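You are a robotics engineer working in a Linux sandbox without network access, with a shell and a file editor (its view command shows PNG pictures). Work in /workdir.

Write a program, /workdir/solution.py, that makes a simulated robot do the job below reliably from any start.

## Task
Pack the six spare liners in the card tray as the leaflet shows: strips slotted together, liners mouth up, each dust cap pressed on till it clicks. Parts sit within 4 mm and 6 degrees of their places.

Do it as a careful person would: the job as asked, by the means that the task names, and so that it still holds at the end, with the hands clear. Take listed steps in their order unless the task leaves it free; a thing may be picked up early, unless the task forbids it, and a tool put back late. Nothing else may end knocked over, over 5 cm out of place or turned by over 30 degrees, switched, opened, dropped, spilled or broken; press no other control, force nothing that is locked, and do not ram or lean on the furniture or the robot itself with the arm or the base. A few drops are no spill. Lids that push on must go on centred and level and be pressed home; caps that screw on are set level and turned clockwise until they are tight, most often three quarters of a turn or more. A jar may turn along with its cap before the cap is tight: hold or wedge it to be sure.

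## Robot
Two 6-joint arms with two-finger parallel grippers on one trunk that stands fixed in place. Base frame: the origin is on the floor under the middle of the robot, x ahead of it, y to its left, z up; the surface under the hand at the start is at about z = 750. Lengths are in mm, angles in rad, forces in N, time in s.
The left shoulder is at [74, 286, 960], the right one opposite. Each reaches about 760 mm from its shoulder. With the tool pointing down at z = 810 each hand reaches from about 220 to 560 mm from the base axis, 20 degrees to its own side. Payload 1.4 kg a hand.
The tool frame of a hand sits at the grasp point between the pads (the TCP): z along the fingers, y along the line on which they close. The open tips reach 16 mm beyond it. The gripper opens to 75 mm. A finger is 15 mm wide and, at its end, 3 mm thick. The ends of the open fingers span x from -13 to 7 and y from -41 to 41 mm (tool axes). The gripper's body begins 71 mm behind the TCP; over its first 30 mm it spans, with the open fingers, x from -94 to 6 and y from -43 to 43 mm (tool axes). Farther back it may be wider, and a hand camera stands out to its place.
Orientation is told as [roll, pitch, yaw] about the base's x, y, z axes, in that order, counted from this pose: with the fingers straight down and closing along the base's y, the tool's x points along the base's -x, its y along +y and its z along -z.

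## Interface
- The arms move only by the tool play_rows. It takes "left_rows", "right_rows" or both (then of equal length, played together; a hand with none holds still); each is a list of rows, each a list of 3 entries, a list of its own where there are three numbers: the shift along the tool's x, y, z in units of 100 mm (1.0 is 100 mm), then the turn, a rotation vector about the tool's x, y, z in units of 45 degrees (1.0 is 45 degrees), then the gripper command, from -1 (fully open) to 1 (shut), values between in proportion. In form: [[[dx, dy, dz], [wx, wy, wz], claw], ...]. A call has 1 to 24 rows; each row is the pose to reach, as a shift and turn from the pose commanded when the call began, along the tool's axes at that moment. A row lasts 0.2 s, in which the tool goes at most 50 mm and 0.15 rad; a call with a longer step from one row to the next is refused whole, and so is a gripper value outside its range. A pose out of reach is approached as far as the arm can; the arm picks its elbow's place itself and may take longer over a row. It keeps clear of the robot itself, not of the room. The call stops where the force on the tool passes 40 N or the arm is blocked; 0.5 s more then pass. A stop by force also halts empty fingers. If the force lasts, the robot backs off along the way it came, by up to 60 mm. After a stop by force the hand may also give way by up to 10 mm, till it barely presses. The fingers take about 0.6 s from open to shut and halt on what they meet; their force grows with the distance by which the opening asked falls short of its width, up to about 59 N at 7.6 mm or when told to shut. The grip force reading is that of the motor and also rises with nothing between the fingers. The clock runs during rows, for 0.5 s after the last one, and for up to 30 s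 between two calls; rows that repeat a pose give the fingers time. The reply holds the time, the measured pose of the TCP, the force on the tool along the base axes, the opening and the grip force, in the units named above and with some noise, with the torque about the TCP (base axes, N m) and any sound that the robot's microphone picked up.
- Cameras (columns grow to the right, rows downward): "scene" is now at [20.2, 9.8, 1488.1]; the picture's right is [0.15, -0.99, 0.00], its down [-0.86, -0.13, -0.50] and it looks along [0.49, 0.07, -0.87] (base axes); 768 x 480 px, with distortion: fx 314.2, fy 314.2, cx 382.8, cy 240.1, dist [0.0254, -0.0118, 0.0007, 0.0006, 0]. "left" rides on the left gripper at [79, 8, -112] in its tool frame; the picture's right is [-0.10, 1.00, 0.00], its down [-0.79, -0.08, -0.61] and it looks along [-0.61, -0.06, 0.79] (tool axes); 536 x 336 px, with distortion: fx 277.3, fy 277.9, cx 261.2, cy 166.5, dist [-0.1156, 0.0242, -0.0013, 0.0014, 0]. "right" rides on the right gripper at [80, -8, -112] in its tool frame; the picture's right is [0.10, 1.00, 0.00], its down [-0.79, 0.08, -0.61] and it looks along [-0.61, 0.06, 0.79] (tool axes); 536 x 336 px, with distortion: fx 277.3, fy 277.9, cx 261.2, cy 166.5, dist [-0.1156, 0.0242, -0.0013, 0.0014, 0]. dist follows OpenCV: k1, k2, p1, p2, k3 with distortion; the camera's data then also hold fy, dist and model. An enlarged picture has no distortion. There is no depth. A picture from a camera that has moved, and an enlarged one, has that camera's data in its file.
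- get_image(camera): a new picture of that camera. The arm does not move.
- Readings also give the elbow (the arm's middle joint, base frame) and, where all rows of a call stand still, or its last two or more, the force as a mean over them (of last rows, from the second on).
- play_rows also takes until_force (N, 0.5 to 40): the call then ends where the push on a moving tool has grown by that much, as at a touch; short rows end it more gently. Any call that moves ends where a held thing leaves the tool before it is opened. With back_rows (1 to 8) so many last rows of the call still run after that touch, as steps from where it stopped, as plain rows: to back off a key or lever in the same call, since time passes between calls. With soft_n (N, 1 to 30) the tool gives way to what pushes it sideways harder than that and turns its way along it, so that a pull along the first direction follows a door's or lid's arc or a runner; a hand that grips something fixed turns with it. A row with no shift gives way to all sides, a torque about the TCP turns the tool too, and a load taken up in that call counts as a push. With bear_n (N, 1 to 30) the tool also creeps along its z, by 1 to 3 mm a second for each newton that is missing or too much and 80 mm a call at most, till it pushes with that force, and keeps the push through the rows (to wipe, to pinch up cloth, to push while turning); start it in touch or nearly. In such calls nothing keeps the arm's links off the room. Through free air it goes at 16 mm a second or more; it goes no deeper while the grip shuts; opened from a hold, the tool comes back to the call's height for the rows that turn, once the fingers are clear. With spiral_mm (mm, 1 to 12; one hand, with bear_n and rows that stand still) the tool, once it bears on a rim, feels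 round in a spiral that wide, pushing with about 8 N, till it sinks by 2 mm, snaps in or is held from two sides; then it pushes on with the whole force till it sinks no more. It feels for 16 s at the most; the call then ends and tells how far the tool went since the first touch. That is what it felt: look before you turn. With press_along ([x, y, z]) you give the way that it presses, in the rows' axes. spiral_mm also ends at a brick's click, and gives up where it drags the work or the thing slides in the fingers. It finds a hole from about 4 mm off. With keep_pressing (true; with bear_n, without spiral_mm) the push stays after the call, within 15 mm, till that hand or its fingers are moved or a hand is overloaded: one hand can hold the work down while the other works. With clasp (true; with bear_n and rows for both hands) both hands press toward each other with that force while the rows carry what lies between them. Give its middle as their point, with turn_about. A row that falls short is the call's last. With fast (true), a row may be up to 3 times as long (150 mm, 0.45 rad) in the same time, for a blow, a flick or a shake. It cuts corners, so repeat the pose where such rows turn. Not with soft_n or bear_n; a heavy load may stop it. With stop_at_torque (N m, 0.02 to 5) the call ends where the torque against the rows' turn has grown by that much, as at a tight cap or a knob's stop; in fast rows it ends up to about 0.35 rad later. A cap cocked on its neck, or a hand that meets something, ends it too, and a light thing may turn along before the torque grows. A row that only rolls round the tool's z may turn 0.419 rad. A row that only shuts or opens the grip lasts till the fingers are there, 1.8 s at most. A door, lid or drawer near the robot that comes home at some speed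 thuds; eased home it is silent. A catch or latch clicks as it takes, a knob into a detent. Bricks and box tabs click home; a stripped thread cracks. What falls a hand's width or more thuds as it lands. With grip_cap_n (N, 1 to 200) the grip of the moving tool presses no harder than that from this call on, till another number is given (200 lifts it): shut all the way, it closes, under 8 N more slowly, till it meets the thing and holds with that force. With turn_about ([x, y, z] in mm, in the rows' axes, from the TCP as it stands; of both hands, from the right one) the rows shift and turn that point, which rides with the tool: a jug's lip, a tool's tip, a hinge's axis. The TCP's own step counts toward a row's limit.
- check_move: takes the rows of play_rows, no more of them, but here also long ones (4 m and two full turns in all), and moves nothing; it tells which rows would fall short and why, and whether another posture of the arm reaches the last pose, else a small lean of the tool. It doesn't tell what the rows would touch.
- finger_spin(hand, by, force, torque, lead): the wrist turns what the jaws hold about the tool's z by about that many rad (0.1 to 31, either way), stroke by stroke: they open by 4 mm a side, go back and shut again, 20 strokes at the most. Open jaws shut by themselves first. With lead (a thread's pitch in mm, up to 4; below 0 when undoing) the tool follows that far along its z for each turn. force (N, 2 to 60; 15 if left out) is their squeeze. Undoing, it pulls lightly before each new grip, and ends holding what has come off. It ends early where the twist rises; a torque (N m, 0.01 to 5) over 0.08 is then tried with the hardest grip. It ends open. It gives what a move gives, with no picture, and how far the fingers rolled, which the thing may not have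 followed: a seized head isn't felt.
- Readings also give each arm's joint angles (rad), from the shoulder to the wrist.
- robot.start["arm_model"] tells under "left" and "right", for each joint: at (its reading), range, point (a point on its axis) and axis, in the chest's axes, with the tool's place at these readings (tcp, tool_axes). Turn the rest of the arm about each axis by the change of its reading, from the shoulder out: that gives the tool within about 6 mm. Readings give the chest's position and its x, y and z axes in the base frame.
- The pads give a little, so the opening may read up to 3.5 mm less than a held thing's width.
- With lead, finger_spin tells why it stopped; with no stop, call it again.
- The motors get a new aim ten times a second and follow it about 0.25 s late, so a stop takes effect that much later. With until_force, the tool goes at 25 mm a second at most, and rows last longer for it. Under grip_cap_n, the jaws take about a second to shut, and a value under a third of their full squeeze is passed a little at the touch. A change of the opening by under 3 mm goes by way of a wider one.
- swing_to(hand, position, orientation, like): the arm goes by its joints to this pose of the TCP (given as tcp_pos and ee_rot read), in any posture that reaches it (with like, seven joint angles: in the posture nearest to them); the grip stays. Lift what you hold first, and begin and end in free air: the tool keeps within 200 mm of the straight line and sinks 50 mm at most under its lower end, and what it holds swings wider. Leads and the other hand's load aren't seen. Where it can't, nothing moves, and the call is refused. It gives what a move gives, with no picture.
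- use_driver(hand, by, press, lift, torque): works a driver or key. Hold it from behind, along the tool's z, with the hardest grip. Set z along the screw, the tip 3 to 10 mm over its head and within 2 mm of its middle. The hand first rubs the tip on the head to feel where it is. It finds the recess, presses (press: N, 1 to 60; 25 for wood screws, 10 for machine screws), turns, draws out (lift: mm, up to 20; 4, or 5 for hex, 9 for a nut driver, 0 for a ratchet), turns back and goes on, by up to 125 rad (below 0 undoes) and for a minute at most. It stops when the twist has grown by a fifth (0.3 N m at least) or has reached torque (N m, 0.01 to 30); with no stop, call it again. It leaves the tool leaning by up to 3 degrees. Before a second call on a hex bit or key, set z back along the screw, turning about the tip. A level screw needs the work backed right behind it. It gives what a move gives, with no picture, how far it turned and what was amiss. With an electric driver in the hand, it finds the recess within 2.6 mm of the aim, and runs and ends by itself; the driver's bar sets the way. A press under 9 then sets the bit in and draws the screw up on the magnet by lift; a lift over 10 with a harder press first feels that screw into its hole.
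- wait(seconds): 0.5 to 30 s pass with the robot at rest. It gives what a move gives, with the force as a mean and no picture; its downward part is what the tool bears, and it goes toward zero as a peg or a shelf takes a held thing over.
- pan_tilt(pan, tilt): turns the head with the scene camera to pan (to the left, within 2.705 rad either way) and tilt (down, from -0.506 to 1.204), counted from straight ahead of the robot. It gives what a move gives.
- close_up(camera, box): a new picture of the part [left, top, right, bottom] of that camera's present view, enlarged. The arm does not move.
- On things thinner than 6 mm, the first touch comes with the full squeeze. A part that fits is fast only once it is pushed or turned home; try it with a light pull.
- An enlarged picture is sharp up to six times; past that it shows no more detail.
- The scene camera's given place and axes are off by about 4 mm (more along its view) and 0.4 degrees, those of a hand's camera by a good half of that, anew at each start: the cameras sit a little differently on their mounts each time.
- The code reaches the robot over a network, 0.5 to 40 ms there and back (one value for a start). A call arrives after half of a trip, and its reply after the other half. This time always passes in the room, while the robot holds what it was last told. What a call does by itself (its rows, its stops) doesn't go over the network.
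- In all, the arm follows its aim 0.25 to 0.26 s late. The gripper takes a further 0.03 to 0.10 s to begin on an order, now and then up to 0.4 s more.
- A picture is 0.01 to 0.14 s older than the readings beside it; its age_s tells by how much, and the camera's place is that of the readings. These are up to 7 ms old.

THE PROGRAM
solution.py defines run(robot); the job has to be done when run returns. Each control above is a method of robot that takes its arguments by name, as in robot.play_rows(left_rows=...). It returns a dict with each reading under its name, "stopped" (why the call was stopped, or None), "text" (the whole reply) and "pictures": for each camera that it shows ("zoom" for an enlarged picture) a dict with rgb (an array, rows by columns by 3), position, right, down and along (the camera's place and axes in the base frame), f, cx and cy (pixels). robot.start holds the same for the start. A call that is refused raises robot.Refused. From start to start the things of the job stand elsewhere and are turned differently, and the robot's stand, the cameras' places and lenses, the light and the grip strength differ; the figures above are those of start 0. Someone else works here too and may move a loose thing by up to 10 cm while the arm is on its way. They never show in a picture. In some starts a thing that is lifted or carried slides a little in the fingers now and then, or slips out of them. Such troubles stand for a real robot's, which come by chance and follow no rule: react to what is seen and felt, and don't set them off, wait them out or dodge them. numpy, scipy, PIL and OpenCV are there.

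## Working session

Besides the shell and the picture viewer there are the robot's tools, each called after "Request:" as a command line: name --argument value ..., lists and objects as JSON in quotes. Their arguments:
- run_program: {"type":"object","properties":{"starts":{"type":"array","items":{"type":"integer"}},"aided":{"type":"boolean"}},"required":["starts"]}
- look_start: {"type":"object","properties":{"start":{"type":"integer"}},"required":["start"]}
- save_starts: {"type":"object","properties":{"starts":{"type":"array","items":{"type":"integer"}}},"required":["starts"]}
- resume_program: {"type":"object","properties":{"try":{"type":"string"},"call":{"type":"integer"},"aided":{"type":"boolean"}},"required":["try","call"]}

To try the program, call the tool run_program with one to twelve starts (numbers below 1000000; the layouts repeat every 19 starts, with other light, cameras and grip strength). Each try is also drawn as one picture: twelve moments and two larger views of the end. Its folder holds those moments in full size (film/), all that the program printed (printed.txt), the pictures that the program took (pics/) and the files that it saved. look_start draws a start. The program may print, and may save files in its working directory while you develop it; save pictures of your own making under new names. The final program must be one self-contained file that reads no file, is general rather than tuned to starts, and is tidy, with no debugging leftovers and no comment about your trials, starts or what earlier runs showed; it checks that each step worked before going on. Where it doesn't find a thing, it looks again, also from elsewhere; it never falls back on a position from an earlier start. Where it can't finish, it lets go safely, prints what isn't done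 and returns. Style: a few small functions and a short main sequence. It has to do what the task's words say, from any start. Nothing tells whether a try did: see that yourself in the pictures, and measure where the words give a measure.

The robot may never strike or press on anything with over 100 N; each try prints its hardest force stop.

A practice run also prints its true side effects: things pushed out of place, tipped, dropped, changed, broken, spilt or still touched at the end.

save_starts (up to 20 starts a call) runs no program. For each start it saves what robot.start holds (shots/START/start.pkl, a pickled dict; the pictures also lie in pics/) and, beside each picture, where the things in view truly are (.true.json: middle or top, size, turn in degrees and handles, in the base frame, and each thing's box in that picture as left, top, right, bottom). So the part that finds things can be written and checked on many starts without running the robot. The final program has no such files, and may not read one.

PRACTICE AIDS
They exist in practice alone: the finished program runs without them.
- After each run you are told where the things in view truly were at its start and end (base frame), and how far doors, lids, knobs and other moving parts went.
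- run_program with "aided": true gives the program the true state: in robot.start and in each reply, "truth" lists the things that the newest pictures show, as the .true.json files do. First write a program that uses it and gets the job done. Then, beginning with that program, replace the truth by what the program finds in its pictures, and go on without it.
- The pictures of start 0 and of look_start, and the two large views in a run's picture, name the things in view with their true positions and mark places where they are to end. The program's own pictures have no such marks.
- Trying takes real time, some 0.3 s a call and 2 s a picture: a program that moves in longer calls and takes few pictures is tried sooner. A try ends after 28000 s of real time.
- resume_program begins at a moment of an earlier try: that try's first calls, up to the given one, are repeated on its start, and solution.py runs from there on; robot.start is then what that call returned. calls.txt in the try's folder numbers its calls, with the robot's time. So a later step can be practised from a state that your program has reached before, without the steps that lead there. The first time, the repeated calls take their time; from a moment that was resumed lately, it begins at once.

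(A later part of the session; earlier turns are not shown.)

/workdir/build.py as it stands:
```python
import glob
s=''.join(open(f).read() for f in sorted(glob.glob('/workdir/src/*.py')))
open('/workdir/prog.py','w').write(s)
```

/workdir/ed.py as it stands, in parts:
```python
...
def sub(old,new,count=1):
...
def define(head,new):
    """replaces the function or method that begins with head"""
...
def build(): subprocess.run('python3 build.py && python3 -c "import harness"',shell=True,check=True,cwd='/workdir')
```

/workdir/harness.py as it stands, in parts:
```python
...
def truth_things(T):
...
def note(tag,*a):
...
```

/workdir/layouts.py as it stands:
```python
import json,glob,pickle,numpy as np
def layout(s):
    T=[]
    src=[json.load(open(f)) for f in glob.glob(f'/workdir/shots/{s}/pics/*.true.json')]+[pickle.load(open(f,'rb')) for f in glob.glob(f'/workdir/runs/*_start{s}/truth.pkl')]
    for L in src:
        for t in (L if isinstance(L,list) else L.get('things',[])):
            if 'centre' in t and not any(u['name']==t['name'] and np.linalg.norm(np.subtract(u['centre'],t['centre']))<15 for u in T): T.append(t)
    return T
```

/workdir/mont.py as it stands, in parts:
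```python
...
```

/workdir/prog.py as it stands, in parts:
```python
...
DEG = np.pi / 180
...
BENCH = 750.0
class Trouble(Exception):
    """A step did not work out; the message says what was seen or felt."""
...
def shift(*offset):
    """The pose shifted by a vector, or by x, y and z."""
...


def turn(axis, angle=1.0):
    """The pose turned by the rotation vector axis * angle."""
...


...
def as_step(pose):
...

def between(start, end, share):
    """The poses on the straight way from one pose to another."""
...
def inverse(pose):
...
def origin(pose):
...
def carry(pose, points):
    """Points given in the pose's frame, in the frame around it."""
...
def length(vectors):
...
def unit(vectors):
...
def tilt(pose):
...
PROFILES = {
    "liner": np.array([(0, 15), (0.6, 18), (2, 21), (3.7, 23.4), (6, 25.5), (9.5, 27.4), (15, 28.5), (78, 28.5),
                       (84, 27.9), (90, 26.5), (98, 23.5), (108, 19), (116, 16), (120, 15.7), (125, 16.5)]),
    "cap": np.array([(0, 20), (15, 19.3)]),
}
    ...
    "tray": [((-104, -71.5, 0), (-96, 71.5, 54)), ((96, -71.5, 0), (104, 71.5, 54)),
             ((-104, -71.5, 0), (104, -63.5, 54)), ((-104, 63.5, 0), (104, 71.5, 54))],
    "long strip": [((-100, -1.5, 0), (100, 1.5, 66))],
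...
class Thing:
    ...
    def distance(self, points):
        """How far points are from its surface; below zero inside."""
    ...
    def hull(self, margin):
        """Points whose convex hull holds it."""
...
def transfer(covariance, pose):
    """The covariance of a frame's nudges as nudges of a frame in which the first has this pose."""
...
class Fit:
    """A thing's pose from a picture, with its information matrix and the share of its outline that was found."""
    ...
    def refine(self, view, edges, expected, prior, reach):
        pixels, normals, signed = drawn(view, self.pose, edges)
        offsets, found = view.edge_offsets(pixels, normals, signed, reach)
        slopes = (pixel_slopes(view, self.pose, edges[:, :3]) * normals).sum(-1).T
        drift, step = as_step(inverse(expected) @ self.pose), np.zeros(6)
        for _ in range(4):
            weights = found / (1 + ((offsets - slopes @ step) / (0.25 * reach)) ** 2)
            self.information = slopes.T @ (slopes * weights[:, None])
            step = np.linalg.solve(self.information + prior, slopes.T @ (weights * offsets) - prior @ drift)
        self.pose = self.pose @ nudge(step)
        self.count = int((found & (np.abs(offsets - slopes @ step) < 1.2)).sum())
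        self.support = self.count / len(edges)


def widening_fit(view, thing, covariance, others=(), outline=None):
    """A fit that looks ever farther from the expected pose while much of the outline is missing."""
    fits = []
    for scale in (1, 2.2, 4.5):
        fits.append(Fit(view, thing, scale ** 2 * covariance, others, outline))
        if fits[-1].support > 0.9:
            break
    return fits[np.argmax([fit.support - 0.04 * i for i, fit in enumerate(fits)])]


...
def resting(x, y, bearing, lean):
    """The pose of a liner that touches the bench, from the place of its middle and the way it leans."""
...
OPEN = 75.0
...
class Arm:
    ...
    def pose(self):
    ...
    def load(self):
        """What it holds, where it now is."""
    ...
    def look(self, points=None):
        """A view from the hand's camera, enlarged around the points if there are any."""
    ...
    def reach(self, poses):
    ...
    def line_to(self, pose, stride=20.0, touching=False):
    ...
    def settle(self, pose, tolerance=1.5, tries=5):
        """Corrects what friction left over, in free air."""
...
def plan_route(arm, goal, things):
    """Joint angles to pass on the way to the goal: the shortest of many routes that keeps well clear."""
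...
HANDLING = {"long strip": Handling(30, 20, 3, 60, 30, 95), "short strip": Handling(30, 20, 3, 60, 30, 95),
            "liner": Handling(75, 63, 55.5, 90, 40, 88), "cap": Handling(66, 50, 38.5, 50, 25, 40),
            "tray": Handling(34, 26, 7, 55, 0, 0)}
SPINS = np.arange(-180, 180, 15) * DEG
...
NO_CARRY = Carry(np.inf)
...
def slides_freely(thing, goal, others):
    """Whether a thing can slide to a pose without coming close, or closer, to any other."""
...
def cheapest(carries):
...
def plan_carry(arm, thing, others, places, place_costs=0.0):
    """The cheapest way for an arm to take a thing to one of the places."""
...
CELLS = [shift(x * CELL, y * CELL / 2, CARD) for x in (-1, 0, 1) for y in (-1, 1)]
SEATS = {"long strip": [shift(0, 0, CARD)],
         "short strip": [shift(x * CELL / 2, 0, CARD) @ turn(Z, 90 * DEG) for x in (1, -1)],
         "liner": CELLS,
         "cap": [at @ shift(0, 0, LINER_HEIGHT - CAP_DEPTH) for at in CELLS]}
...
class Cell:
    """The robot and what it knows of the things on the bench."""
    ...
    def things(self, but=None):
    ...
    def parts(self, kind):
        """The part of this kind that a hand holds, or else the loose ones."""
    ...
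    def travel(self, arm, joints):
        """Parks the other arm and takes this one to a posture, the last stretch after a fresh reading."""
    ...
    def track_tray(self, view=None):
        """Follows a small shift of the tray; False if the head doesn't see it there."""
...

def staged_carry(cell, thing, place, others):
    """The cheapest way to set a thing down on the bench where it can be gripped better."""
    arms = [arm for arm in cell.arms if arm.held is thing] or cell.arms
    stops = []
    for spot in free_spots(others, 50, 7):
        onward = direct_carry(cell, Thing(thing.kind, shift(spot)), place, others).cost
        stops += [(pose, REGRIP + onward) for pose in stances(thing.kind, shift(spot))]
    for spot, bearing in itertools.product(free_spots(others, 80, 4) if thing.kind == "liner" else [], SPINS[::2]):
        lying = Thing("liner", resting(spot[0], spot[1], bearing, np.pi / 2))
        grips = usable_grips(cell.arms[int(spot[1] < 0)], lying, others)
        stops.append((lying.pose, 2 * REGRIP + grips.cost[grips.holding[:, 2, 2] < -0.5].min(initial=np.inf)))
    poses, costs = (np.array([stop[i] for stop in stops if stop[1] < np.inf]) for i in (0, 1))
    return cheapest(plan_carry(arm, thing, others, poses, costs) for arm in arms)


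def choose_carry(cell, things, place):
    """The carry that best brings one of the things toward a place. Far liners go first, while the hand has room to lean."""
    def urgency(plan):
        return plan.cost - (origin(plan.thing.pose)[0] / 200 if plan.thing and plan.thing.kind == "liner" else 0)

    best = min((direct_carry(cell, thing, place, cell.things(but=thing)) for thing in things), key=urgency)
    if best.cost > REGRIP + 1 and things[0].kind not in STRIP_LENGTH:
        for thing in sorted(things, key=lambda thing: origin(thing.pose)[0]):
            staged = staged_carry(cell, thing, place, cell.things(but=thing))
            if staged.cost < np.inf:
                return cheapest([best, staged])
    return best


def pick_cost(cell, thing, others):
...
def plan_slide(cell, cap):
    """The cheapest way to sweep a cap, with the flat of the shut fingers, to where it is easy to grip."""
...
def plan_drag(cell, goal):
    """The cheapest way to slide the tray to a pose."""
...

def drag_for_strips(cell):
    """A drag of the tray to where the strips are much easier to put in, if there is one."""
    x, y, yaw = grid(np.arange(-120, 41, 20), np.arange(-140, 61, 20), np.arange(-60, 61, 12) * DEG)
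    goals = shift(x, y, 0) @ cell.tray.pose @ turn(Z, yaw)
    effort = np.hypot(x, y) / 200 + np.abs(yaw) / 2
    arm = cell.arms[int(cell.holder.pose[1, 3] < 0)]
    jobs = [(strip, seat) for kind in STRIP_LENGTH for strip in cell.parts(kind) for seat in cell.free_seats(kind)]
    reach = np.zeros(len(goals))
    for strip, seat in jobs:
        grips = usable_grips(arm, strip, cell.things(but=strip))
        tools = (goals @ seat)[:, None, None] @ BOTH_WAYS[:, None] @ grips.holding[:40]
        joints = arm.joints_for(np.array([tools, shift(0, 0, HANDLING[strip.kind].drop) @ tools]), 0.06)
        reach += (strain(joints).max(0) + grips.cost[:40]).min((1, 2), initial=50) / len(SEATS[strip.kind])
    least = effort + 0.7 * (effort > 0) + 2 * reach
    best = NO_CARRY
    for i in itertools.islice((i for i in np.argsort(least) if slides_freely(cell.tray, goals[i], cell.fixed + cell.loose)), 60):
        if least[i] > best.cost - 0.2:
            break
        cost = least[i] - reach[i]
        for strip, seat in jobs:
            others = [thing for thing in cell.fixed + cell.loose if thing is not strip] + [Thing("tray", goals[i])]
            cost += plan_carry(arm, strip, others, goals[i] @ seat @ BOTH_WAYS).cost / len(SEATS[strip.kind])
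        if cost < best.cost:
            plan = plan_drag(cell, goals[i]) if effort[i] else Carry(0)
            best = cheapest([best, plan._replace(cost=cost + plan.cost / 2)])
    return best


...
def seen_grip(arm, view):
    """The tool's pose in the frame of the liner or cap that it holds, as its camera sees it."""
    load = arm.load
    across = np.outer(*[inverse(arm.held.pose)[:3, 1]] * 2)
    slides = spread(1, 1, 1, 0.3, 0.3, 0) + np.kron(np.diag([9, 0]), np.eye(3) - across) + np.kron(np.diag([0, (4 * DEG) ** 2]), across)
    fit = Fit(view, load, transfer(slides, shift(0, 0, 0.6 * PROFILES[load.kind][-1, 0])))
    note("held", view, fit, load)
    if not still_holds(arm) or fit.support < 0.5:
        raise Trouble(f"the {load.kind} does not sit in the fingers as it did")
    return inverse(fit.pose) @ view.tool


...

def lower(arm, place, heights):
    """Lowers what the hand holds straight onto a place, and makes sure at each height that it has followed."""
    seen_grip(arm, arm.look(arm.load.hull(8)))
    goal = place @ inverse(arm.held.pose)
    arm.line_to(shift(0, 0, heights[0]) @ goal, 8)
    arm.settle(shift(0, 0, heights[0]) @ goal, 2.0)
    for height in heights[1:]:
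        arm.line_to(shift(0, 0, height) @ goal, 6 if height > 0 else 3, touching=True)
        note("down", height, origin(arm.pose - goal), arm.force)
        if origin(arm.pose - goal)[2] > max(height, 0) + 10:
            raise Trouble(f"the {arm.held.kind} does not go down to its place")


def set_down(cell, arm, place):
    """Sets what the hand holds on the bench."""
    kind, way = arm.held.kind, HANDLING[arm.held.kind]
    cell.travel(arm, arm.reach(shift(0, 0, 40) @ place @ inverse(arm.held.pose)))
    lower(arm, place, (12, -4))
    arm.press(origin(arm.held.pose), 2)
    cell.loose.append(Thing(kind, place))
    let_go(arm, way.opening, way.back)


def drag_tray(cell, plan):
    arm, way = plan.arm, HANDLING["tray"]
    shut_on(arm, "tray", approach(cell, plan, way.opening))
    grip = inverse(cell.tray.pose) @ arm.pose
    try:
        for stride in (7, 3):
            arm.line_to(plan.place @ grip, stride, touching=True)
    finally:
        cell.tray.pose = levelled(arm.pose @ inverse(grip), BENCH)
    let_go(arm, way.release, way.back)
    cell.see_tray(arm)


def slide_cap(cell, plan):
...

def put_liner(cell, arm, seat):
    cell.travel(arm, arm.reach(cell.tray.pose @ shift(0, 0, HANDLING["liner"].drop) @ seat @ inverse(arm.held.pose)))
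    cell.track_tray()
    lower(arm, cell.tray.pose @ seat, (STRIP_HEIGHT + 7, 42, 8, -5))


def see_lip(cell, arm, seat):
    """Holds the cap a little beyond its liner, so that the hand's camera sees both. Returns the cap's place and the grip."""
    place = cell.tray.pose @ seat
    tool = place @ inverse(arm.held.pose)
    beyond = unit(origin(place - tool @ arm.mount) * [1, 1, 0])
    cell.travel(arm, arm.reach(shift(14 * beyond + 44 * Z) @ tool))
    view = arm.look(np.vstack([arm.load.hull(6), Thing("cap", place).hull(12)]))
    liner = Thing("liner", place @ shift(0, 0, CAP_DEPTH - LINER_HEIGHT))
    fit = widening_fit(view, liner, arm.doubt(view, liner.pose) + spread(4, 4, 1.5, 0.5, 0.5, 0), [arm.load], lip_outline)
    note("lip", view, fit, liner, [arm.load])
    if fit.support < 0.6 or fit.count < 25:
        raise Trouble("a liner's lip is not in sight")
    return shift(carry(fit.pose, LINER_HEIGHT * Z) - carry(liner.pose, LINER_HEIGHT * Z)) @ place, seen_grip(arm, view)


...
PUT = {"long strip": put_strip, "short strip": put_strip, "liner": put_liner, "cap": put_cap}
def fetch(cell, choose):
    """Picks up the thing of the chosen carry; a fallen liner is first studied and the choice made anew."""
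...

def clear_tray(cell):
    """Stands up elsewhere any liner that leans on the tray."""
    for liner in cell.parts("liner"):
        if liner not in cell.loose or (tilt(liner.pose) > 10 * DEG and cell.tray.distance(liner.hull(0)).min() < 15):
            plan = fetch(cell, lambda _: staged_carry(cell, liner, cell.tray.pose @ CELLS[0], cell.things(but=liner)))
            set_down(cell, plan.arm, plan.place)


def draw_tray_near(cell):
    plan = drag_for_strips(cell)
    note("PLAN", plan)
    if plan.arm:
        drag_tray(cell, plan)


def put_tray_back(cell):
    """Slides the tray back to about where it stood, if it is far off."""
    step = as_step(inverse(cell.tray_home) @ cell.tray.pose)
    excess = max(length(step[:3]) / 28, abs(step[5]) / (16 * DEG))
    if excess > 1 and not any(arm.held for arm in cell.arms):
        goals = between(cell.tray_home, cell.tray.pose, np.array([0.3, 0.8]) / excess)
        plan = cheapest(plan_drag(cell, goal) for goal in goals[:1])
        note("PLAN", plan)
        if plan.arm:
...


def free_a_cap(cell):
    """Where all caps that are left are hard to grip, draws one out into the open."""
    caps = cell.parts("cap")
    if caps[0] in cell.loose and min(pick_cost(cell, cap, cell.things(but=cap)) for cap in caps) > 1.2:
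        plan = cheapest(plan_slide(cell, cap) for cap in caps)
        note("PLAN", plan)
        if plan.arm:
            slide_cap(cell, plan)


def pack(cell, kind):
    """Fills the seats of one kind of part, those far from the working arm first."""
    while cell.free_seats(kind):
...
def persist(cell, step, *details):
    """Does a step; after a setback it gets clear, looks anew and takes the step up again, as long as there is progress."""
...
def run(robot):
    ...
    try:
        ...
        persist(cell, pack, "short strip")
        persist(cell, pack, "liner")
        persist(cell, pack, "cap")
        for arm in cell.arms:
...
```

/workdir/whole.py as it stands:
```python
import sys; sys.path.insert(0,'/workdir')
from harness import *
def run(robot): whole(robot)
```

```bash
cd /workdir && ./lg < runs/032_start14/log.txt | head -40; K=runs/032_start14/k; python3 mont.py v/b.png 4 0.45 $K/*above.jpg $K/*touch.jpg $K/*hand.jpg $K/*d18.jpg $K/*d26.jpg $K/*d34.jpg $K/*side.jpg $K/*s1.jpg
```

```text
0.6168502750680849 -45 90
  [086_see] [-3.7 -8 -1.8 -0.2 0.4 0] 0.83 43 err[-1.4 -6.7 -2.3] tilt 0/0
above [[739, -128, 758]]
touch [6.1 1.7 1.5] [-3.6 -1.4  3. ]
touch [[742, -128, 758]]
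10 [3.2 -5 1.7] [-1.  -0.7  1.9]
d10 [[742, -128, 758]]
18 [-0.5 -12 1.8] [2.6 0.6 1.4]
d18 [[742, -128, 758]]
26 [-7.1 -18.6 2.1] [ 1.6  1.1 -0.4]
d26 [[742, -128, 758]]
34 [-17.7 -26.2 -11.4] [ 2.5  1.8 -1.8]
d34 [[742, -127, 758]]
42 [-22.9 -30.9 -11.1] [ 6.9  0.1 -2. ]
d42 [[742, -127, 758]]
  [095_headtray] [0.1 0 0 0.1 -0.2 0.1] 0.97 205 err[1.2 0.5 0] tilt 0/0
  [096_stock] missing [0, 0, 0, 0]
PLAN #525 t1021 right cap 3.63 [745 -125 750] -> [706 -115 750] pitch [60.5 60.5]
  [097_see] [-4.6 -9.3 0.3 -0.1 -0.3 0] 0.88 44 err[-1.7 -7.8 -0.2] tilt 0/0
at [1.5 0.1 -0.8] [-8.7 -2.3  2.3]
side [[742, -127, 758]]
0.3 [0.3 -1.1 -1.1] [ 5.4  1.  -1.1]
s0.3 [[732, -126, 758]]
0.6 [2.6 -2.4 -0.1] [ 5.3  0.2 -0.7]
s0.6 [[722, -124, 758]]
1 [2.7 -1.1 2.4] [ 7.1  1.3 -1.9]
s1 [[706, -119, 758]]
```

View /workdir/v/b.png

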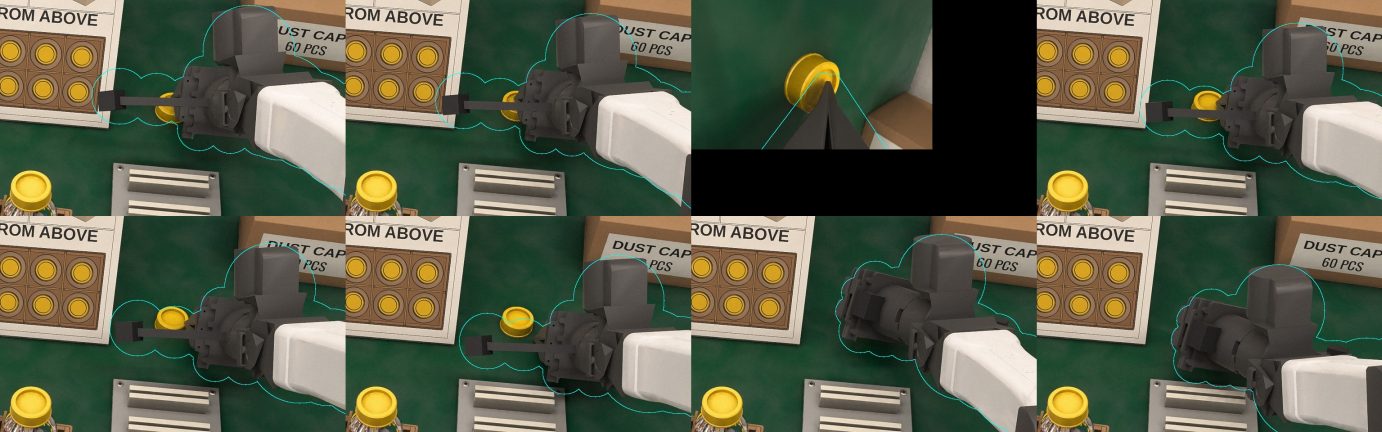

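```bash
cd /workdir && cat > t.py <<'E'
from ed import *
sub('''    fit = Fit(view, load, transfer(slides, shift(0, 0, 0.6 * PROFILES[load.kind][-1, 0])))''','''    fit = widening_fit(view, load, transfer(slides, shift(0, 0, 0.6 * PROFILES[load.kind][-1, 0])), enough=0.6 if load.kind == "liner" else 0.85)''')
sub('''def widening_fit(view, thing, covariance, others=(), outline=None):''','''def widening_fit(view, thing, covariance, others=(), outline=None, enough=0.9):''')
sub("if fits[-1].support > 0.9:","if fits[-1].support > enough:")
sub('''    return inverse(fit.pose) @ view.tool
''','''    if length(origin(fit.pose - load.pose)) > 10:
        arm.held.pose = inverse(view.tool) @ fit.pose
    return inverse(fit.pose) @ view.tool
''')
define("def lower(", '''
def lower(arm, tools):
    """Goes down through tool poses, the first of them in free air. False if what it holds is stopped on the way."""
    arm.line_to(tools[0], 8, touching=True)
    arm.settle(tools[0], 2.0)
    for tool in tools[1:]:
        arm.line_to(tool, 4, touching=True)
        note("down", origin(arm.pose - tool), arm.force)
        if origin(arm.pose - tool)[2] > 13:
            return False
    return True
''')
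sub('''    lower(arm, place, (12, -4))
''','''    seen_grip(arm, arm.look(arm.load.hull(12)))
    lower(arm, shift(0, 0, [12, -4]) @ place @ inverse(arm.held.pose))
''')
define("def put_liner(", '''
def put_liner(cell, arm, seat):
    """Lowers a liner a little clear of the strips' edges, and then along their faces past the tray's rim."""
    outward = np.sign(origin(seat).round()) * [1, 1, 0]
    way = shift(np.outer([2, 2, -2, -2, 0, 0], outward) + np.outer([74, 57, 56, 36, 10, -4], Z)) @ seat
    cell.travel(arm, arm.reach(cell.tray.pose @ shift(0, 0, HANDLING["liner"].drop) @ seat @ inverse(arm.held.pose)))
    for trust, offset in ((0.2, 0), (1, 0), (0.8, 6), (0.8, -6)):
        if not cell.track_tray():
            raise Trouble("the tray is not where it was")
        seen = seen_grip(arm, arm.look(arm.load.hull(12)))
        grip = shift(offset * unit(seen[:3, 0] * [1, 1, 0])) @ between(inverse(arm.held.pose), seen, trust)
        if lower(arm, cell.tray.pose @ way @ grip):
            return
        arm.line_to(cell.tray.pose @ shift(0, 0, HANDLING["liner"].drop) @ seat @ grip, 6, touching=True)
    raise Trouble("the liner does not go down into its cell")
''')
sub('''    for _ in range(4):
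        place, grip = see_lip(cell, arm, seat)
''','''    for aside in (0, 0, 1.5, -1.5):
        place, grip = see_lip(cell, arm, seat)
        grip = grip @ shift(0, aside, 0)
''')
sub("if fit.support < 0.6 or fit.count < 25:\n        raise Trouble(\"a liner's lip","if fit.support < 0.65 or fit.count < 25:\n        raise Trouble(\"a liner's lip")
sub('''def staged_carry(cell, thing, place, others):
    """The cheapest way to set a thing down on the bench where it can be gripped better."""
    arms = [arm for arm in cell.arms if arm.held is thing] or cell.arms
    stops = []
''','''def filled_tray(cell):
    """The tray and its liners as they will stand when the caps' turn comes."""
    return [Thing("tray", cell.tray_home)] + [Thing("liner", cell.tray_home @ seat) for seat in CELLS]


def staged_carry(cell, thing, place, later=()):
    """The cheapest way to set a thing down on the bench where it can be gripped better, also once the later things are there."""
    arms = [arm for arm in cell.arms if arm.held is thing] or cell.arms
    others, stops = [*cell.things(but=thing), *later], []
''')
sub("    return cheapest(plan_carry(arm, thing, others, poses, costs) for arm in arms)","    return cheapest(plan_carry(arm, thing, cell.things(but=thing), poses, costs) for arm in arms)")
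sub("staged = staged_carry(cell, thing, place, cell.things(but=thing))","staged = staged_carry(cell, thing, place)")
sub('''def drag_for_strips(cell):''','''def drag_away_from(cell, cap, enough):
    """A drag of the tray that gives enough room to grip a cap, if it needs more."""
    goals = [shift(carry(turn(Z, bearing), distance * X)) @ cell.tray.pose for distance in (40, 70) for bearing in SPINS[::2]]
    for goal in [cell.tray.pose] + goals:
        if slides_freely(cell.tray, goal, cell.fixed + cell.loose) and pick_cost(cell, cap, cell.fixed + [Thing("tray", goal)]) < enough:
            return NO_CARRY if goal is cell.tray.pose else plan_drag(cell, goal)
    return NO_CARRY


def drag_for_strips(cell):''')
define("def clear_tray(", '''
def set_aside(cell, thing):
    place = cell.tray_home @ SEATS[thing.kind][0]
    later = filled_tray(cell) if thing.kind == "cap" else filled_tray(cell)[:1]
    plan = fetch(cell, lambda _: staged_carry(cell, thing, place, later))
    set_down(cell, plan.arm, plan.place)


def clear_tray(cell):
    """Stands up elsewhere any liner that leans on the tray."""
    for thing in [arm.held for arm in cell.arms if arm.held]:
        set_aside(cell, thing)
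    for liner in cell.parts("liner"):
        if tilt(liner.pose) > 10 * DEG and cell.tray.distance(liner.hull(0)).min() < 15:
            set_aside(cell, liner)


def uncover_caps(cell):
    """Moves into the open any cap that the filled tray would hem in, and first what is in the way of that."""
    clear_tray(cell)
    for cap in cell.parts("cap"):
        enough = pick_cost(cell, cap, cell.fixed) + 1.5
        if cap not in cell.loose or pick_cost(cell, cap, cell.fixed + filled_tray(cell)) <= enough:
            continue
        drag_tray(cell, drag_away_from(cell, cap, enough))
        for neighbour in sorted(cell.loose, key=lambda thing: thing.distance(origin(cap.pose)))[1:3]:
            without = [thing for thing in cell.things(but=cap) if thing is not neighbour]
            if pick_cost(cell, cap, cell.things(but=cap)) > max(enough, pick_cost(cell, cap, without) + 1):
                set_aside(cell, neighbour)
        if pick_cost(cell, cap, cell.things(but=cap)) < enough + 1:
            set_aside(cell, cap)
''')
define("def draw_tray_near(", '''
def draw_tray_near(cell):
    drag_tray(cell, drag_for_strips(cell))
''')
define("def put_tray_back(", '''
def put_tray_back(cell):
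    """Slides the tray back to about where it stood, if it is far off."""
    step = as_step(inverse(cell.tray_home) @ cell.tray.pose)
    excess = max(length(step[:3]) / 28, abs(step[5]) / (16 * DEG))
    if excess > 1 and not any(arm.held for arm in cell.arms):
        drag_tray(cell, plan_drag(cell, between(cell.tray_home, cell.tray.pose, 0.3 / excess)))
''')
sub('''    arm, way = plan.arm, HANDLING["tray"]
''','''    arm, way = plan.arm, HANDLING["tray"]
    note("PLAN", plan)
    if not arm:
        return
''')
define("def free_a_cap(", '''
def free_a_cap(cell):
    """Where all caps that are left are hard to grip, sweeps one out into the open."""
    for _ in range(3):
        caps = [cap for cap in cell.parts("cap") if cap in cell.loose]
        easiest = min((pick_cost(cell, cap, cell.things(but=cap)) for cap in caps), default=0)
        plan = cheapest(plan_slide(cell, cap) for cap in caps) if easiest > 2.2 else NO_CARRY
        if plan.cost >= easiest + 1:
            return
        note("PLAN", plan)
        slide_cap(cell, plan)
''')
sub('''        persist(cell, pack, "liner")
''','''        persist(cell, uncover_caps)
        persist(cell, pack, "liner")
''')
build()
E
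python3 t.py
cat > plan_test.py <<'E'
"""runs the whole job's planning offline: motions are replaced by their intended effects"""
from dev import *
from harness import truth_things
from multiprocessing import Pool
import types,traceback
KN=dict(zip([0,1,2,3,4,5,6,7,8,9,10,11,12,14,15,17,18],pickle.load(open('v/known.pkl','rb'))))
BEAR={(2,375):-173,(5,630):4,(7,624):-48,(10,550):-75,(10,432):-91,(11,638):2,(12,700):0,(15,301):180,(17,504):88,(18,357):172}
def make(s):
    cell=Cell(types.SimpleNamespace(start=pickle.load(open(f'shots/{s}/start.pkl','rb'))))
    T=[t for t in layout(s) if truth_things([t])]; things=truth_things(T)
    for t,th in zip(T,things):
        if t['tilt']>8: th.pose=resting(*t['centre'][:2],BEAR[s,t['centre'][0]]*DEG,t['tilt']*DEG)
    cell.tray=[t for t in things if t.kind=='tray'][0]; cell.loose=[t for t in things if t is not cell.tray]; cell.tray_home=cell.tray.pose
    S=sorted([t for t in things if 'strip' in t.kind],key=lambda t:-t.pose[0,3]); cell.holder=Thing('holder',S[1].pose@shift(0,0,-6)); cell.fixed+=[cell.holder]
    for k in KN.get(s,[0,0])[2:4]: k.pose[2,3]=BENCH; cell.fixed.append(k)
    for a in cell.arms: a.joints=a.parked.copy()
    return cell
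def pit(T): return round(np.arccos(-.99999*T[2,2])/DEG)
O=[]
def xy(p): return '%.0f,%.0f'%tuple(origin(p)[:2])
def go(cell,arm,pose):
    o=cell.arms[arm is cell.arms[0]]
    if np.abs(o.joints-o.parked).max()>.15: plan_route(o,o.parked,cell.things()); o.joints=o.parked
    q=arm.reach(pose); plan_route(arm,q,cell.things()); arm.joints=q
def f_pick(cell,p):
    w=HANDLING[p.thing.kind]; O.append(f'{p.arm.side[0]}{p.cost:.1f}/{pit(p.holding)}'+('f' if tilt(p.thing.pose)>.2 else ''))
    p.arm.width=OPEN; go(cell,p.arm,p.thing.pose@p.closing@shift(0,0,-w.back))
    cell.loose.remove(p.thing); p.arm.held=Thing(p.thing.kind,inverse(p.holding)); p.arm.width=w.width; p.arm.joints=p.arm.reach(shift(0,0,w.lift)@p.thing.pose@p.closing)
def f_down(cell,arm,place):
    O[-1]+=f'>{arm.held.kind[0]}{"L" if tilt(place)>1 else ""}{xy(place)}'; T=place@inverse(arm.held.pose); go(cell,arm,shift(0,0,40)@T); cell.loose.append(Thing(arm.held.kind,place)); arm.joints=arm.reach(T); f_let(arm,75,HANDLING[arm.held.kind].back)
def f_let(arm,o,back): arm.held=None; arm.width=o; arm.joints=arm.reach(arm.pose@shift(0,0,-back))
def f_put(cell,arm,seat):
    T=cell.tray.pose@seat@inverse(arm.held.pose); go(cell,arm,shift(0,0,HANDLING[arm.held.kind].drop)@T); arm.joints=arm.reach(T)
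def f_move(cell,p):
    if p.arm: O.append(f'{p.thing.kind.upper()}{p.arm.side[0]}{p.cost:.1f}[{xy(p.place-p.thing.pose)}]'); p.thing.pose=p.place
prog.pick_up,prog.set_down,prog.let_go,prog.drag_tray,prog.slide_cap,prog.note=f_pick,f_down,f_let,f_move,f_move,lambda *a:0
for k in PUT: PUT[k]=f_put
def job(cell):
    t0=time.process_time(); O.clear()
    try:
        clear_tray(cell); draw_tray_near(cell)
        for k in SEATS:
            if k=='liner': O.append('|'); uncover_caps(cell)
            O.append('|'); pack(cell,k)
    except Trouble as e: O.append(f'TROUBLE {e} @'+' '.join(f.name for f in traceback.extract_tb(e.__traceback__)[1:]))
    return ' '.join(O)+f' {time.process_time()-t0:.0f}s'
def one(s): return f'{s}: '+job(make(s))
if __name__=='__main__':
    with Pool(2) as p:
        for r in p.imap(one,[int(a) for a in sys.argv[1:]] or range(19)): print(r,flush=True)
E
time python3 plan_test.py
```

```text
0: | r0.7/15 | r0.8/20 r0.8/20 | | l0.3/45 r0.2/30 l0.2/30 l0.5/40 l0.2/30 l0.2/30 | r0.0/15 r0.0/15 r0.0/15 r0.0/15 r0.2/25 r0.2/25 45s
1: TRAYl13.5[-40,-60] | r3.9/35 | r1.0/35 r1.3/35 | l2.1/35>l270,390 l2.5/35>c270,30 | TRAYl0.0[35,53] l0.3/45 l0.2/30 l0.3/30 l0.2/30 l0.2/30 l0.2/30 | l0.0/15 l0.0/10 l0.1/20 l0.5/35 r0.5/35 r0.2/25 82smultiprocessing.pool.RemoteTraceback: 
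"""
Traceback (most recent call last):
  File "/workdir/plan_test.py", line 47, in one
    def one(s): return f'{s}: '+job(make(s))
                                ~~~^^^^^^^^^
  File "/workdir/plan_test.py", line 44, in job
    O.append('|'); pack(cell,k)
                   ~~~~^^^^^^^^
  File "/workdir/prog.py", line 1885, in pack
    plan = fetch(cell, lambda thing: choose_carry(cell, [thing] if thing else cell.parts(kind), tray @ seat))
  File "/workdir/prog.py", line 1807, in fetch
    cell.study(plan.arm, plan.thing)
    ~~~~~~~~~~^^^^^^^^^^^^^^^^^^^^^^
  File "/workdir/prog.py", line 1331, in study
    self.travel(arm, joints)
    ~~~~~~~~~~~^^^^^^^^^^^^^
  File "/workdir/prog.py", line 1198, in travel
    arm.follow(route[remaining > 40])
    ~~~~~~~~~~^^^^^^^^^^^^^^^^^^^^^^^
  File "/workdir/prog.py", line 892, in follow
    self.drive(np.stack([np.interp(pace / pace[-1] * along[-1], along, column) for column in path.T], -1), touching)
    ~~~~~~~~~~^^^^^^^^^^^^^^^^^^^^^^^^^^^^^^^^^^^^^^^^^^^^^^^^^^^^^^^^^^^^^^^^^^^^^^^^^^^^^^^^^^^^^^^^^^^^^^^^^^^^^^
  File "/workdir/prog.py", line 881, in drive
    self.play(commands)
    ~~~~~~~~~^^^^^^^^^^
  File "/workdir/prog.py", line 857, in play
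    self.send(part, options)
    ~~~~~~~~~^^^^^^^^^^^^^^^
  File "/workdir/prog.py", line 867, in send
    reply = self.robot.play_rows(**{f"{self.side}_rows": rows}, **options)
            ^^^^^^^^^^^^^^^^^^^^
AttributeError: 'types.SimpleNamespace' object has no attribute 'play_rows'
"""

The above exception was the direct cause of the following exception:

Traceback (most recent call last):
  File "/workdir/plan_test.py", line 50, in <module>
    for r in p.imap(one,[int(a) for a in sys.argv[1:]] or range(19)): print(r,flush=True)
             ~~~~~~^^^^^^^^^^^^^^^^^^^^^^^^^^^^^^^^^^^^^^^^^^^^^^^^^
AttributeError: 'types.SimpleNamespace' object has no attribute 'play_rows'

real	1m23.855s
user	2m39.537s
sys	0m2.285s
```

```bash
cd /workdir && sed -i 's/^for k in PUT: PUT\[k\]=f_put/Cell.study=lambda *a:0\nfor k in PUT: PUT[k]=f_put/' plan_test.py && time python3 plan_test.py 2 3 4 5 6 7 8 9 10 11 12 14 15 16 17 18 2>&1 | tail -20
```

```text
Still running in the background as job /tmp/bash_jobs.1000/c46f2a8886d5 (pid 7182).
```

```bash
cat /tmp/bash_jobs.1000/c46f2a8886d5/stdout | sed -E 's/ [lr]0\.[0-9]\/[0-9]+( |$)/ . /g; s/ [lr]0\.[0-9]\/[0-9]+ / . /g'
```

```text
2: TRAYl13.5[-60,-60] | r4.0/40 | . r1.3/35 | | TRAYl0.1[54,54] . . . . . l2.5/65f>l290,330 . | . . . . . . 73s
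3: | . | r1.0/35 . | | . . . . . . | . . . . . . 64s
4: TRAYl27.3[-60,-20] | r6.6/35 | r1.6/40 r4.9/35 | l3.8/48>c310,450 | TRAYl0.0[52,17] . . l1.0/55 . . . | . . . . . . 60s
5: TRAYl5.2[-20,-40] | . | . . | | TRAYl0.0[16,32] . . . . . l3.4/75f | . . . . . . 101s
6: TRAYl5.3[-20,0] | . | . . | | . . . . . . | . . . . . r1.0/43 62s
7: | . | . . | | . . . . . l4.9/125f>lL301,476 l2.4/55f | . . . . . . 87s
8: | r3.8/25 | . r1.4/35 | | . . . . . . | . . . . . r2.0/48 53s
9: TRAYl5.3[20,-20] | . | l1.0/35 . | | TRAYl0.0[-16,16] . . . . . . | . . . . . . 92s
10: l2.1/25f>l390,150 TRAYl10.3[-20,-20] | r4.8/10 | r1.7/40 . | | TRAYl0.0[14,14] . . . l1.8/40 l4.8/95f>lL324,479 l2.5/45f>l270,390 . TROUBLE no arm can carry the next part @pack fetch 174s
11: TRAYl5.8[-20,-40] | . | r1.1/40 . | | TRAYl0.0[16,32] . . . . . l4.7/85f>lL324,439 l2.3/55f | . . . . . . 83s
12: TRAYl13.3[-40,-20] | r3.8/20 | . r1.6/20 | | TRAYl0.0[32,16] . . . . . l5.8/125f>lL259,364 l2.2/55f | . . . . . . 75s
14: | r4.1/40 | r1.3/45 r1.3/35 | | . . . . . . | . . . . l1.3/25 CAPr5.1[-39,10] r1.5/48 47s
15: TRAYl4.8[-40,-20] | . | . . | l2.5/35>c270,530 | TRAYl0.0[32,16] . . . . . l4.6/75f>lL290,472 l2.5/55f | . . . . . . 96s
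16: | . | . . | | . . . . . . | . . . . . r1.3/5 71s
17: TRAYl5.2[-40,-20] | . | . . | | TRAYl0.0[32,16] . . . . . l4.9/105f>lL216,561 l2.2/75f | . . . . . . 85s
18: TRAYl14.1[-60,-20] | r4.0/35 | . r1.4/35 | | TRAYl0.0[54,18] . . l1.5/25 . . l2.6/65f>l290,370 . | . . . . . . 87s
```

```bash
cd /workdir && cat > t.py <<'E'
from ed import *
sub("((-104, 63.5, 0), (104, 71.5, 54))],","((-104, 63.5, 0), (104, 71.5, 54)), ((-96, -63.5, 0), (96, 63.5, 3))],")
sub("least = effort + 0.7 * (effort > 0) + 2 * reach","least = effort + 1.3 * (effort > 0) + 2 * reach")
build()
E
python3 t.py; cp whole.py solution.py; python3 plan_test.py 10 9 | sed -E 's/ [lr]0\.[0-9]\/[0-9]+( |$)/ . /g; s/ [lr]0\.[0-9]\/[0-9]+ / . /g'
```

```text
10: l2.1/25f>l310,10 TRAYl5.9[0,-20] | . | . . | | . . . . . l4.8/95f>lL324,479 l2.5/45f>l270,390 . | . . . . . l1.7/15 182s
9: TRAYl5.9[20,-20] | . | l1.0/35 . | | TRAYl0.0[-16,16] . . . . . . | . . . . . . 93s
```

Request:
run_program --starts '[4,1,12,7]' --aided true

```text
start 4: the program ran to its end; ended at 258 s after 134 calls; force stops 0; side effects: none; picture: runs/033_start4/film.png
truly, at the start (base frame, mm): brown card tray middle [511.0, 54.0, 777.0], turned 7.0 degrees; long card strip middle [660.0, -120.0, 789.0], turned -90.0 degrees; short card strip middle [570.0, -120.0, 789.0], turned -90.0 degrees; short card strip middle [615.0, -120.0, 789.0], turned -90.0 degrees; spare glass liner middle [399.0, 220.0, 812.0], turned -1.0 degrees; spare glass liner middle [394.0, 302.0, 812.0], turned -82.0 degrees; spare glass liner middle [534.0, 358.0, 818.0], turned -90.0 degrees; spare glass liner middle [717.0, 403.0, 812.0], turned -147.0 degrees; spare glass liner middle [654.0, 239.0, 812.0], turned -110.0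 degrees; spare glass liner middle [431.0, 389.0, 812.0], turned -74.0 degrees; yellow dust cap middle [703.0, 87.0, 758.0], turned 85.0 degrees; yellow dust cap middle [451.0, -90.0, 758.0], turned -95.0 degrees; yellow dust cap middle [469.0, -309.0, 758.0], turned 165.0 degrees; yellow dust cap middle [522.0, 186.0, 758.0], turned 142.0 degrees; yellow dust cap middle [425.0, -155.0, 758.0], turned -155.0 degrees; yellow dust cap middle [546.0, -247.0, 758.0], turned 80.0 degrees
truly, at the end (base frame, mm): brown card tray middle [452.0, 58.0, 777.0], turned -4.0 degrees; long card strip middle [661.0, -120.0, 789.0], turned -90.0 degrees; short card strip middle [570.0, -120.0, 789.0], turned -90.0 degrees; short card strip middle [615.0, -120.0, 789.0], turned -90.0 degrees; spare glass liner middle [399.0, 220.0, 812.0], turned -1.0 degrees; spare glass liner middle [394.0, 302.0, 812.0], turned -82.0 degrees; spare glass liner middle [534.0, 358.0, 818.0], turned -90.0 degrees; spare glass liner middle [717.0, 403.0, 812.0], turned -147.0 degrees; spare glass liner middle [654.0, 239.0, 812.0], turned -110.0 degrees; spare glass liner middle [431.0, 389.0, 812.0], turned -74.0 degrees; yellow dust cap middle [703.0, 87.0, 758.0], turned 85.0 degrees; yellow dust cap middle [451.0, -90.0, 758.0], turned -95.0 degrees; yellow dust cap middle [469.0, -309.0, 758.0], turned 165.0 degrees; yellow dust cap middle [522.0, 186.0, 758.0], turned 142.0 degrees; yellow dust cap middle [425.0, -155.0, 758.0], turned -155.0 degrees; yellow dust cap middle [546.0, -247.0, 758.0], turned 80.0 degrees
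Setback: the right arm stopped in row 9 (right hand): the held thing left the tool; the commanded pose is now the measured one
Setback: no further long strip is in sight
Setback: no further long strip is in sight
Setback: no further long strip is in sight
Setback: no further long strip is in sight
Giving up: no further long strip is in sight

start 1: the program ran to its end; ended at 1216 s after 593 calls; force stops 0; side effects: lt cap on the floor; lt liner is still touched; picture: runs/033_start1/film.png
truly, at the start (base frame, mm): brown card tray middle [491.0, 127.0, 777.0], turned -94.0 degrees; long card strip middle [610.0, -170.0, 789.0], turned -90.0 degrees; short card strip middle [520.0, -170.0, 789.0], turned -90.0 degrees; short card strip middle [565.0, -170.0, 789.0], turned -90.0 degrees; spare glass liner middle [334.0, 475.0, 812.0], turned -110.0 degrees; spare glass liner middle [350.0, 207.0, 812.0], turned 101.0 degrees; spare glass liner middle [625.0, 174.0, 812.0], turned 31.0 degrees; spare glass liner middle [481.0, 581.0, 812.0], turned 33.0 degrees; spare glass liner middle [681.0, 335.0, 812.0], turned -14.0 degrees; spare glass liner middle [383.0, 329.0, 812.0], turned -143.0 degrees; yellow dust cap middle [556.0, -36.0, 758.0], turned 6.0 degrees; yellow dust cap middle [350.0, 115.0, 758.0], turned 0.0 degrees; yellow dust cap middle [438.0, -349.0, 758.0], turned 0.0 degrees; yellow dust cap middle [617.0, 94.0, 758.0], turned 173.0 degrees; yellow dust cap middle [332.0, -188.0, 758.0], turned -33.0 degrees; yellow dust cap middle [351.0, -62.0, 758.0], turned -65.0 degrees
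truly, at the end (base frame, mm): brown card tray middle [480.0, 125.0, 777.0], turned -94.0 degrees; long card strip middle [481.0, 125.0, 787.0], turned -94.0 degrees; short card strip middle [483.0, 158.0, 787.0], turned 176.0 degrees; short card strip middle [478.0, 93.0, 787.0], turned 176.0 degrees; spare glass liner middle [446.0, 130.0, 816.0], turned -159.0 degrees; spare glass liner middle [441.0, 66.0, 816.0], turned 39.0 degrees; spare glass liner middle [219.0, 163.0, 780.0], turned -72.0 degrees; spare glass liner middle [511.0, 126.0, 816.0], turned -42.0 degrees; spare glass liner middle [510.0, 58.0, 816.0], turned -63.0 degrees; spare glass liner middle [515.0, 188.0, 816.0], turned 138.0 degrees; yellow dust cap middle [556.0, -36.0, 758.0], turned 6.0 degrees; yellow dust cap middle [345.0, 115.0, 758.0], turned 2.0 degrees; yellow dust cap middle [438.0, -349.0, 758.0], turned 0.0 degrees; yellow dust cap middle [543.0, 421.0, 8.0], turned 152.0 degrees; yellow dust cap middle [332.0, -188.0, 758.0], turned -33.0 degrees; yellow dust cap middle [351.0, -62.0, 758.0], turned -65.0 degrees
Setback: the short strip does not find its grooves
Setback: a liner is not where it was
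Setback: a fallen liner is not where it was
Setback: a fallen liner is not where it was
Setback: a fallen liner is not where it was
Setback: a fallen liner is not where it was
Giving up: a fallen liner is not where it was

start 12: the program ran to its end; ended at 866 s after 443 calls; force stops 0; side effects: lt liner broken; picture: runs/033_start12/film.png
truly, at the start (base frame, mm): brown card tray middle [479.0, 26.0, 777.0], turned 82.0 degrees; long card strip middle [610.0, -270.0, 789.0], turned -90.0 degrees; short card strip middle [520.0, -270.0, 789.0], turned -90.0 degrees; short card strip middle [565.0, -270.0, 789.0], turned -90.0 degrees; spare glass liner middle [363.0, 362.0, 812.0], turned 133.0 degrees; spare glass liner middle [661.0, 121.0, 812.0], turned 179.0 degrees; spare glass liner middle [311.0, 91.0, 812.0], turned -89.0 degrees; spare glass liner middle [598.0, 472.0, 812.0], turned -88.0 degrees; spare glass liner middle [356.0, 197.0, 812.0], turned -174.0 degrees; spare glass liner middle [700.0, 255.0, 778.0], turned -89.0 degrees; yellow dust cap middle [549.0, -157.0, 758.0], turned 79.0 degrees; yellow dust cap middle [330.0, -209.0, 758.0], turned -163.0 degrees; yellow dust cap middle [440.0, -205.0, 758.0], turned -59.0 degrees; yellow dust cap middle [324.0, -41.0, 758.0], turned -35.0 degrees; yellow dust cap middle [464.0, -453.0, 758.0], turned -169.0 degrees; yellow dust cap middle [502.0, -386.0, 758.0], turned -42.0 degrees
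truly, at the end (base frame, mm): brown card tray middle [468.0, 20.0, 777.0], turned 82.0 degrees; long card strip middle [469.0, 21.0, 787.0], turned -98.0 degrees; short card strip middle [473.0, 53.0, 787.0], turned -8.0 degrees; short card strip middle [464.0, -12.0, 787.0], turned 172.0 degrees; spare glass liner middle [427.0, -38.0, 816.0], turned 80.0 degrees; spare glass liner middle [492.0, -51.0, 816.0], turned 142.0 degrees; spare glass liner middle [435.0, 27.0, 816.0], turned -64.0 degrees; spare glass liner middle [502.0, 14.0, 816.0], turned -155.0 degrees; spare glass liner middle [509.0, 81.0, 816.0], turned -129.0 degrees; spare glass liner middle [5256.0, -13958.0, -59953.0], turned -46.0 degrees; yellow dust cap middle [549.0, -157.0, 758.0], turned 79.0 degrees; yellow dust cap middle [330.0, -209.0, 758.0], turned -163.0 degrees; yellow dust cap middle [440.0, -205.0, 758.0], turned -59.0 degrees; yellow dust cap middle [324.0, -41.0, 758.0], turned -35.0 degrees; yellow dust cap middle [464.0, -453.0, 758.0], turned -169.0 degrees; yellow dust cap middle [502.0, -386.0, 758.0], turned -42.0 degrees
Setback: a fallen liner is not where it was
Setback: no further liner is in sight
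Setback: no further liner is in sight
Setback: no further liner is in sight
Setback: no further liner is in sight
Giving up: no further liner is in sight

start 7: the program ran to its end; ended at 1243 s after 597 calls; force stops 0; side effects: none; picture: runs/033_start7/film.png
truly, at the start (base frame, mm): brown card tray middle [445.0, 60.0, 777.0], turned -90.0 degrees; long card strip middle [560.0, -220.0, 789.0], turned -90.0 degrees; short card strip middle [470.0, -220.0, 789.0], turned -90.0 degrees; short card strip middle [515.0, -220.0, 789.0], turned -90.0 degrees; spare glass liner middle [632.0, 429.0, 812.0], turned 47.0 degrees; spare glass liner middle [470.0, 532.0, 812.0], turned 118.0 degrees; spare glass liner middle [309.0, 179.0, 812.0], turned 14.0 degrees; spare glass liner middle [313.0, 297.0, 812.0], turned -128.0 degrees; spare glass liner middle [574.0, 104.0, 813.0], turned 89.0 degrees; spare glass liner middle [624.0, 149.0, 778.0], turned 42.0 degrees; yellow dust cap middle [414.0, -101.0, 758.0], turned -110.0 degrees; yellow dust cap middle [276.0, -204.0, 758.0], turned 154.0 degrees; yellow dust cap middle [362.0, -215.0, 758.0], turned -106.0 degrees; yellow dust cap middle [308.0, -93.0, 758.0], turned -92.0 degrees; yellow dust cap middle [305.0, 85.0, 758.0], turned -27.0 degrees; yellow dust cap middle [365.0, -364.0, 758.0], turned -110.0 degrees
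truly, at the end (base frame, mm): brown card tray middle [444.0, 50.0, 777.0], turned -90.0 degrees; long card strip middle [444.0, 50.0, 787.0], turned -90.0 degrees; short card strip middle [444.0, 82.0, 787.0], turned 180.0 degrees; short card strip middle [444.0, 17.0, 787.0], turned 179.0 degrees; spare glass liner middle [475.0, -16.0, 816.0], turned 2.0 degrees; spare glass liner middle [410.0, -13.0, 816.0], turned -32.0 degrees; spare glass liner middle [409.0, 51.0, 816.0], turned 58.0 degrees; spare glass liner middle [475.0, 118.0, 816.0], turned 128.0 degrees; spare glass liner middle [473.0, 47.0, 816.0], turned 88.0 degrees; spare glass liner middle [413.0, 114.0, 816.0], turned -25.0 degrees; yellow dust cap middle [473.0, 47.0, 877.0], turned -169.0 degrees; yellow dust cap middle [475.0, -16.0, 877.0], turned -146.0 degrees; yellow dust cap middle [410.0, -13.0, 877.0], turned -151.0 degrees; yellow dust cap middle [475.0, 118.0, 877.0], turned -107.0 degrees; yellow dust cap middle [413.0, 114.0, 877.0], turned 46.0 degrees; yellow dust cap middle [409.0, 51.0, 877.0], turned 40.0 degrees
Setback: the liner does not sit in the fingers as it did
Setback: the liner does not sit in the fingers as it did
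Setback: the liner does not sit in the fingers as it did
Setback: the liner does not sit in the fingers as it did
The tray is packed.
```

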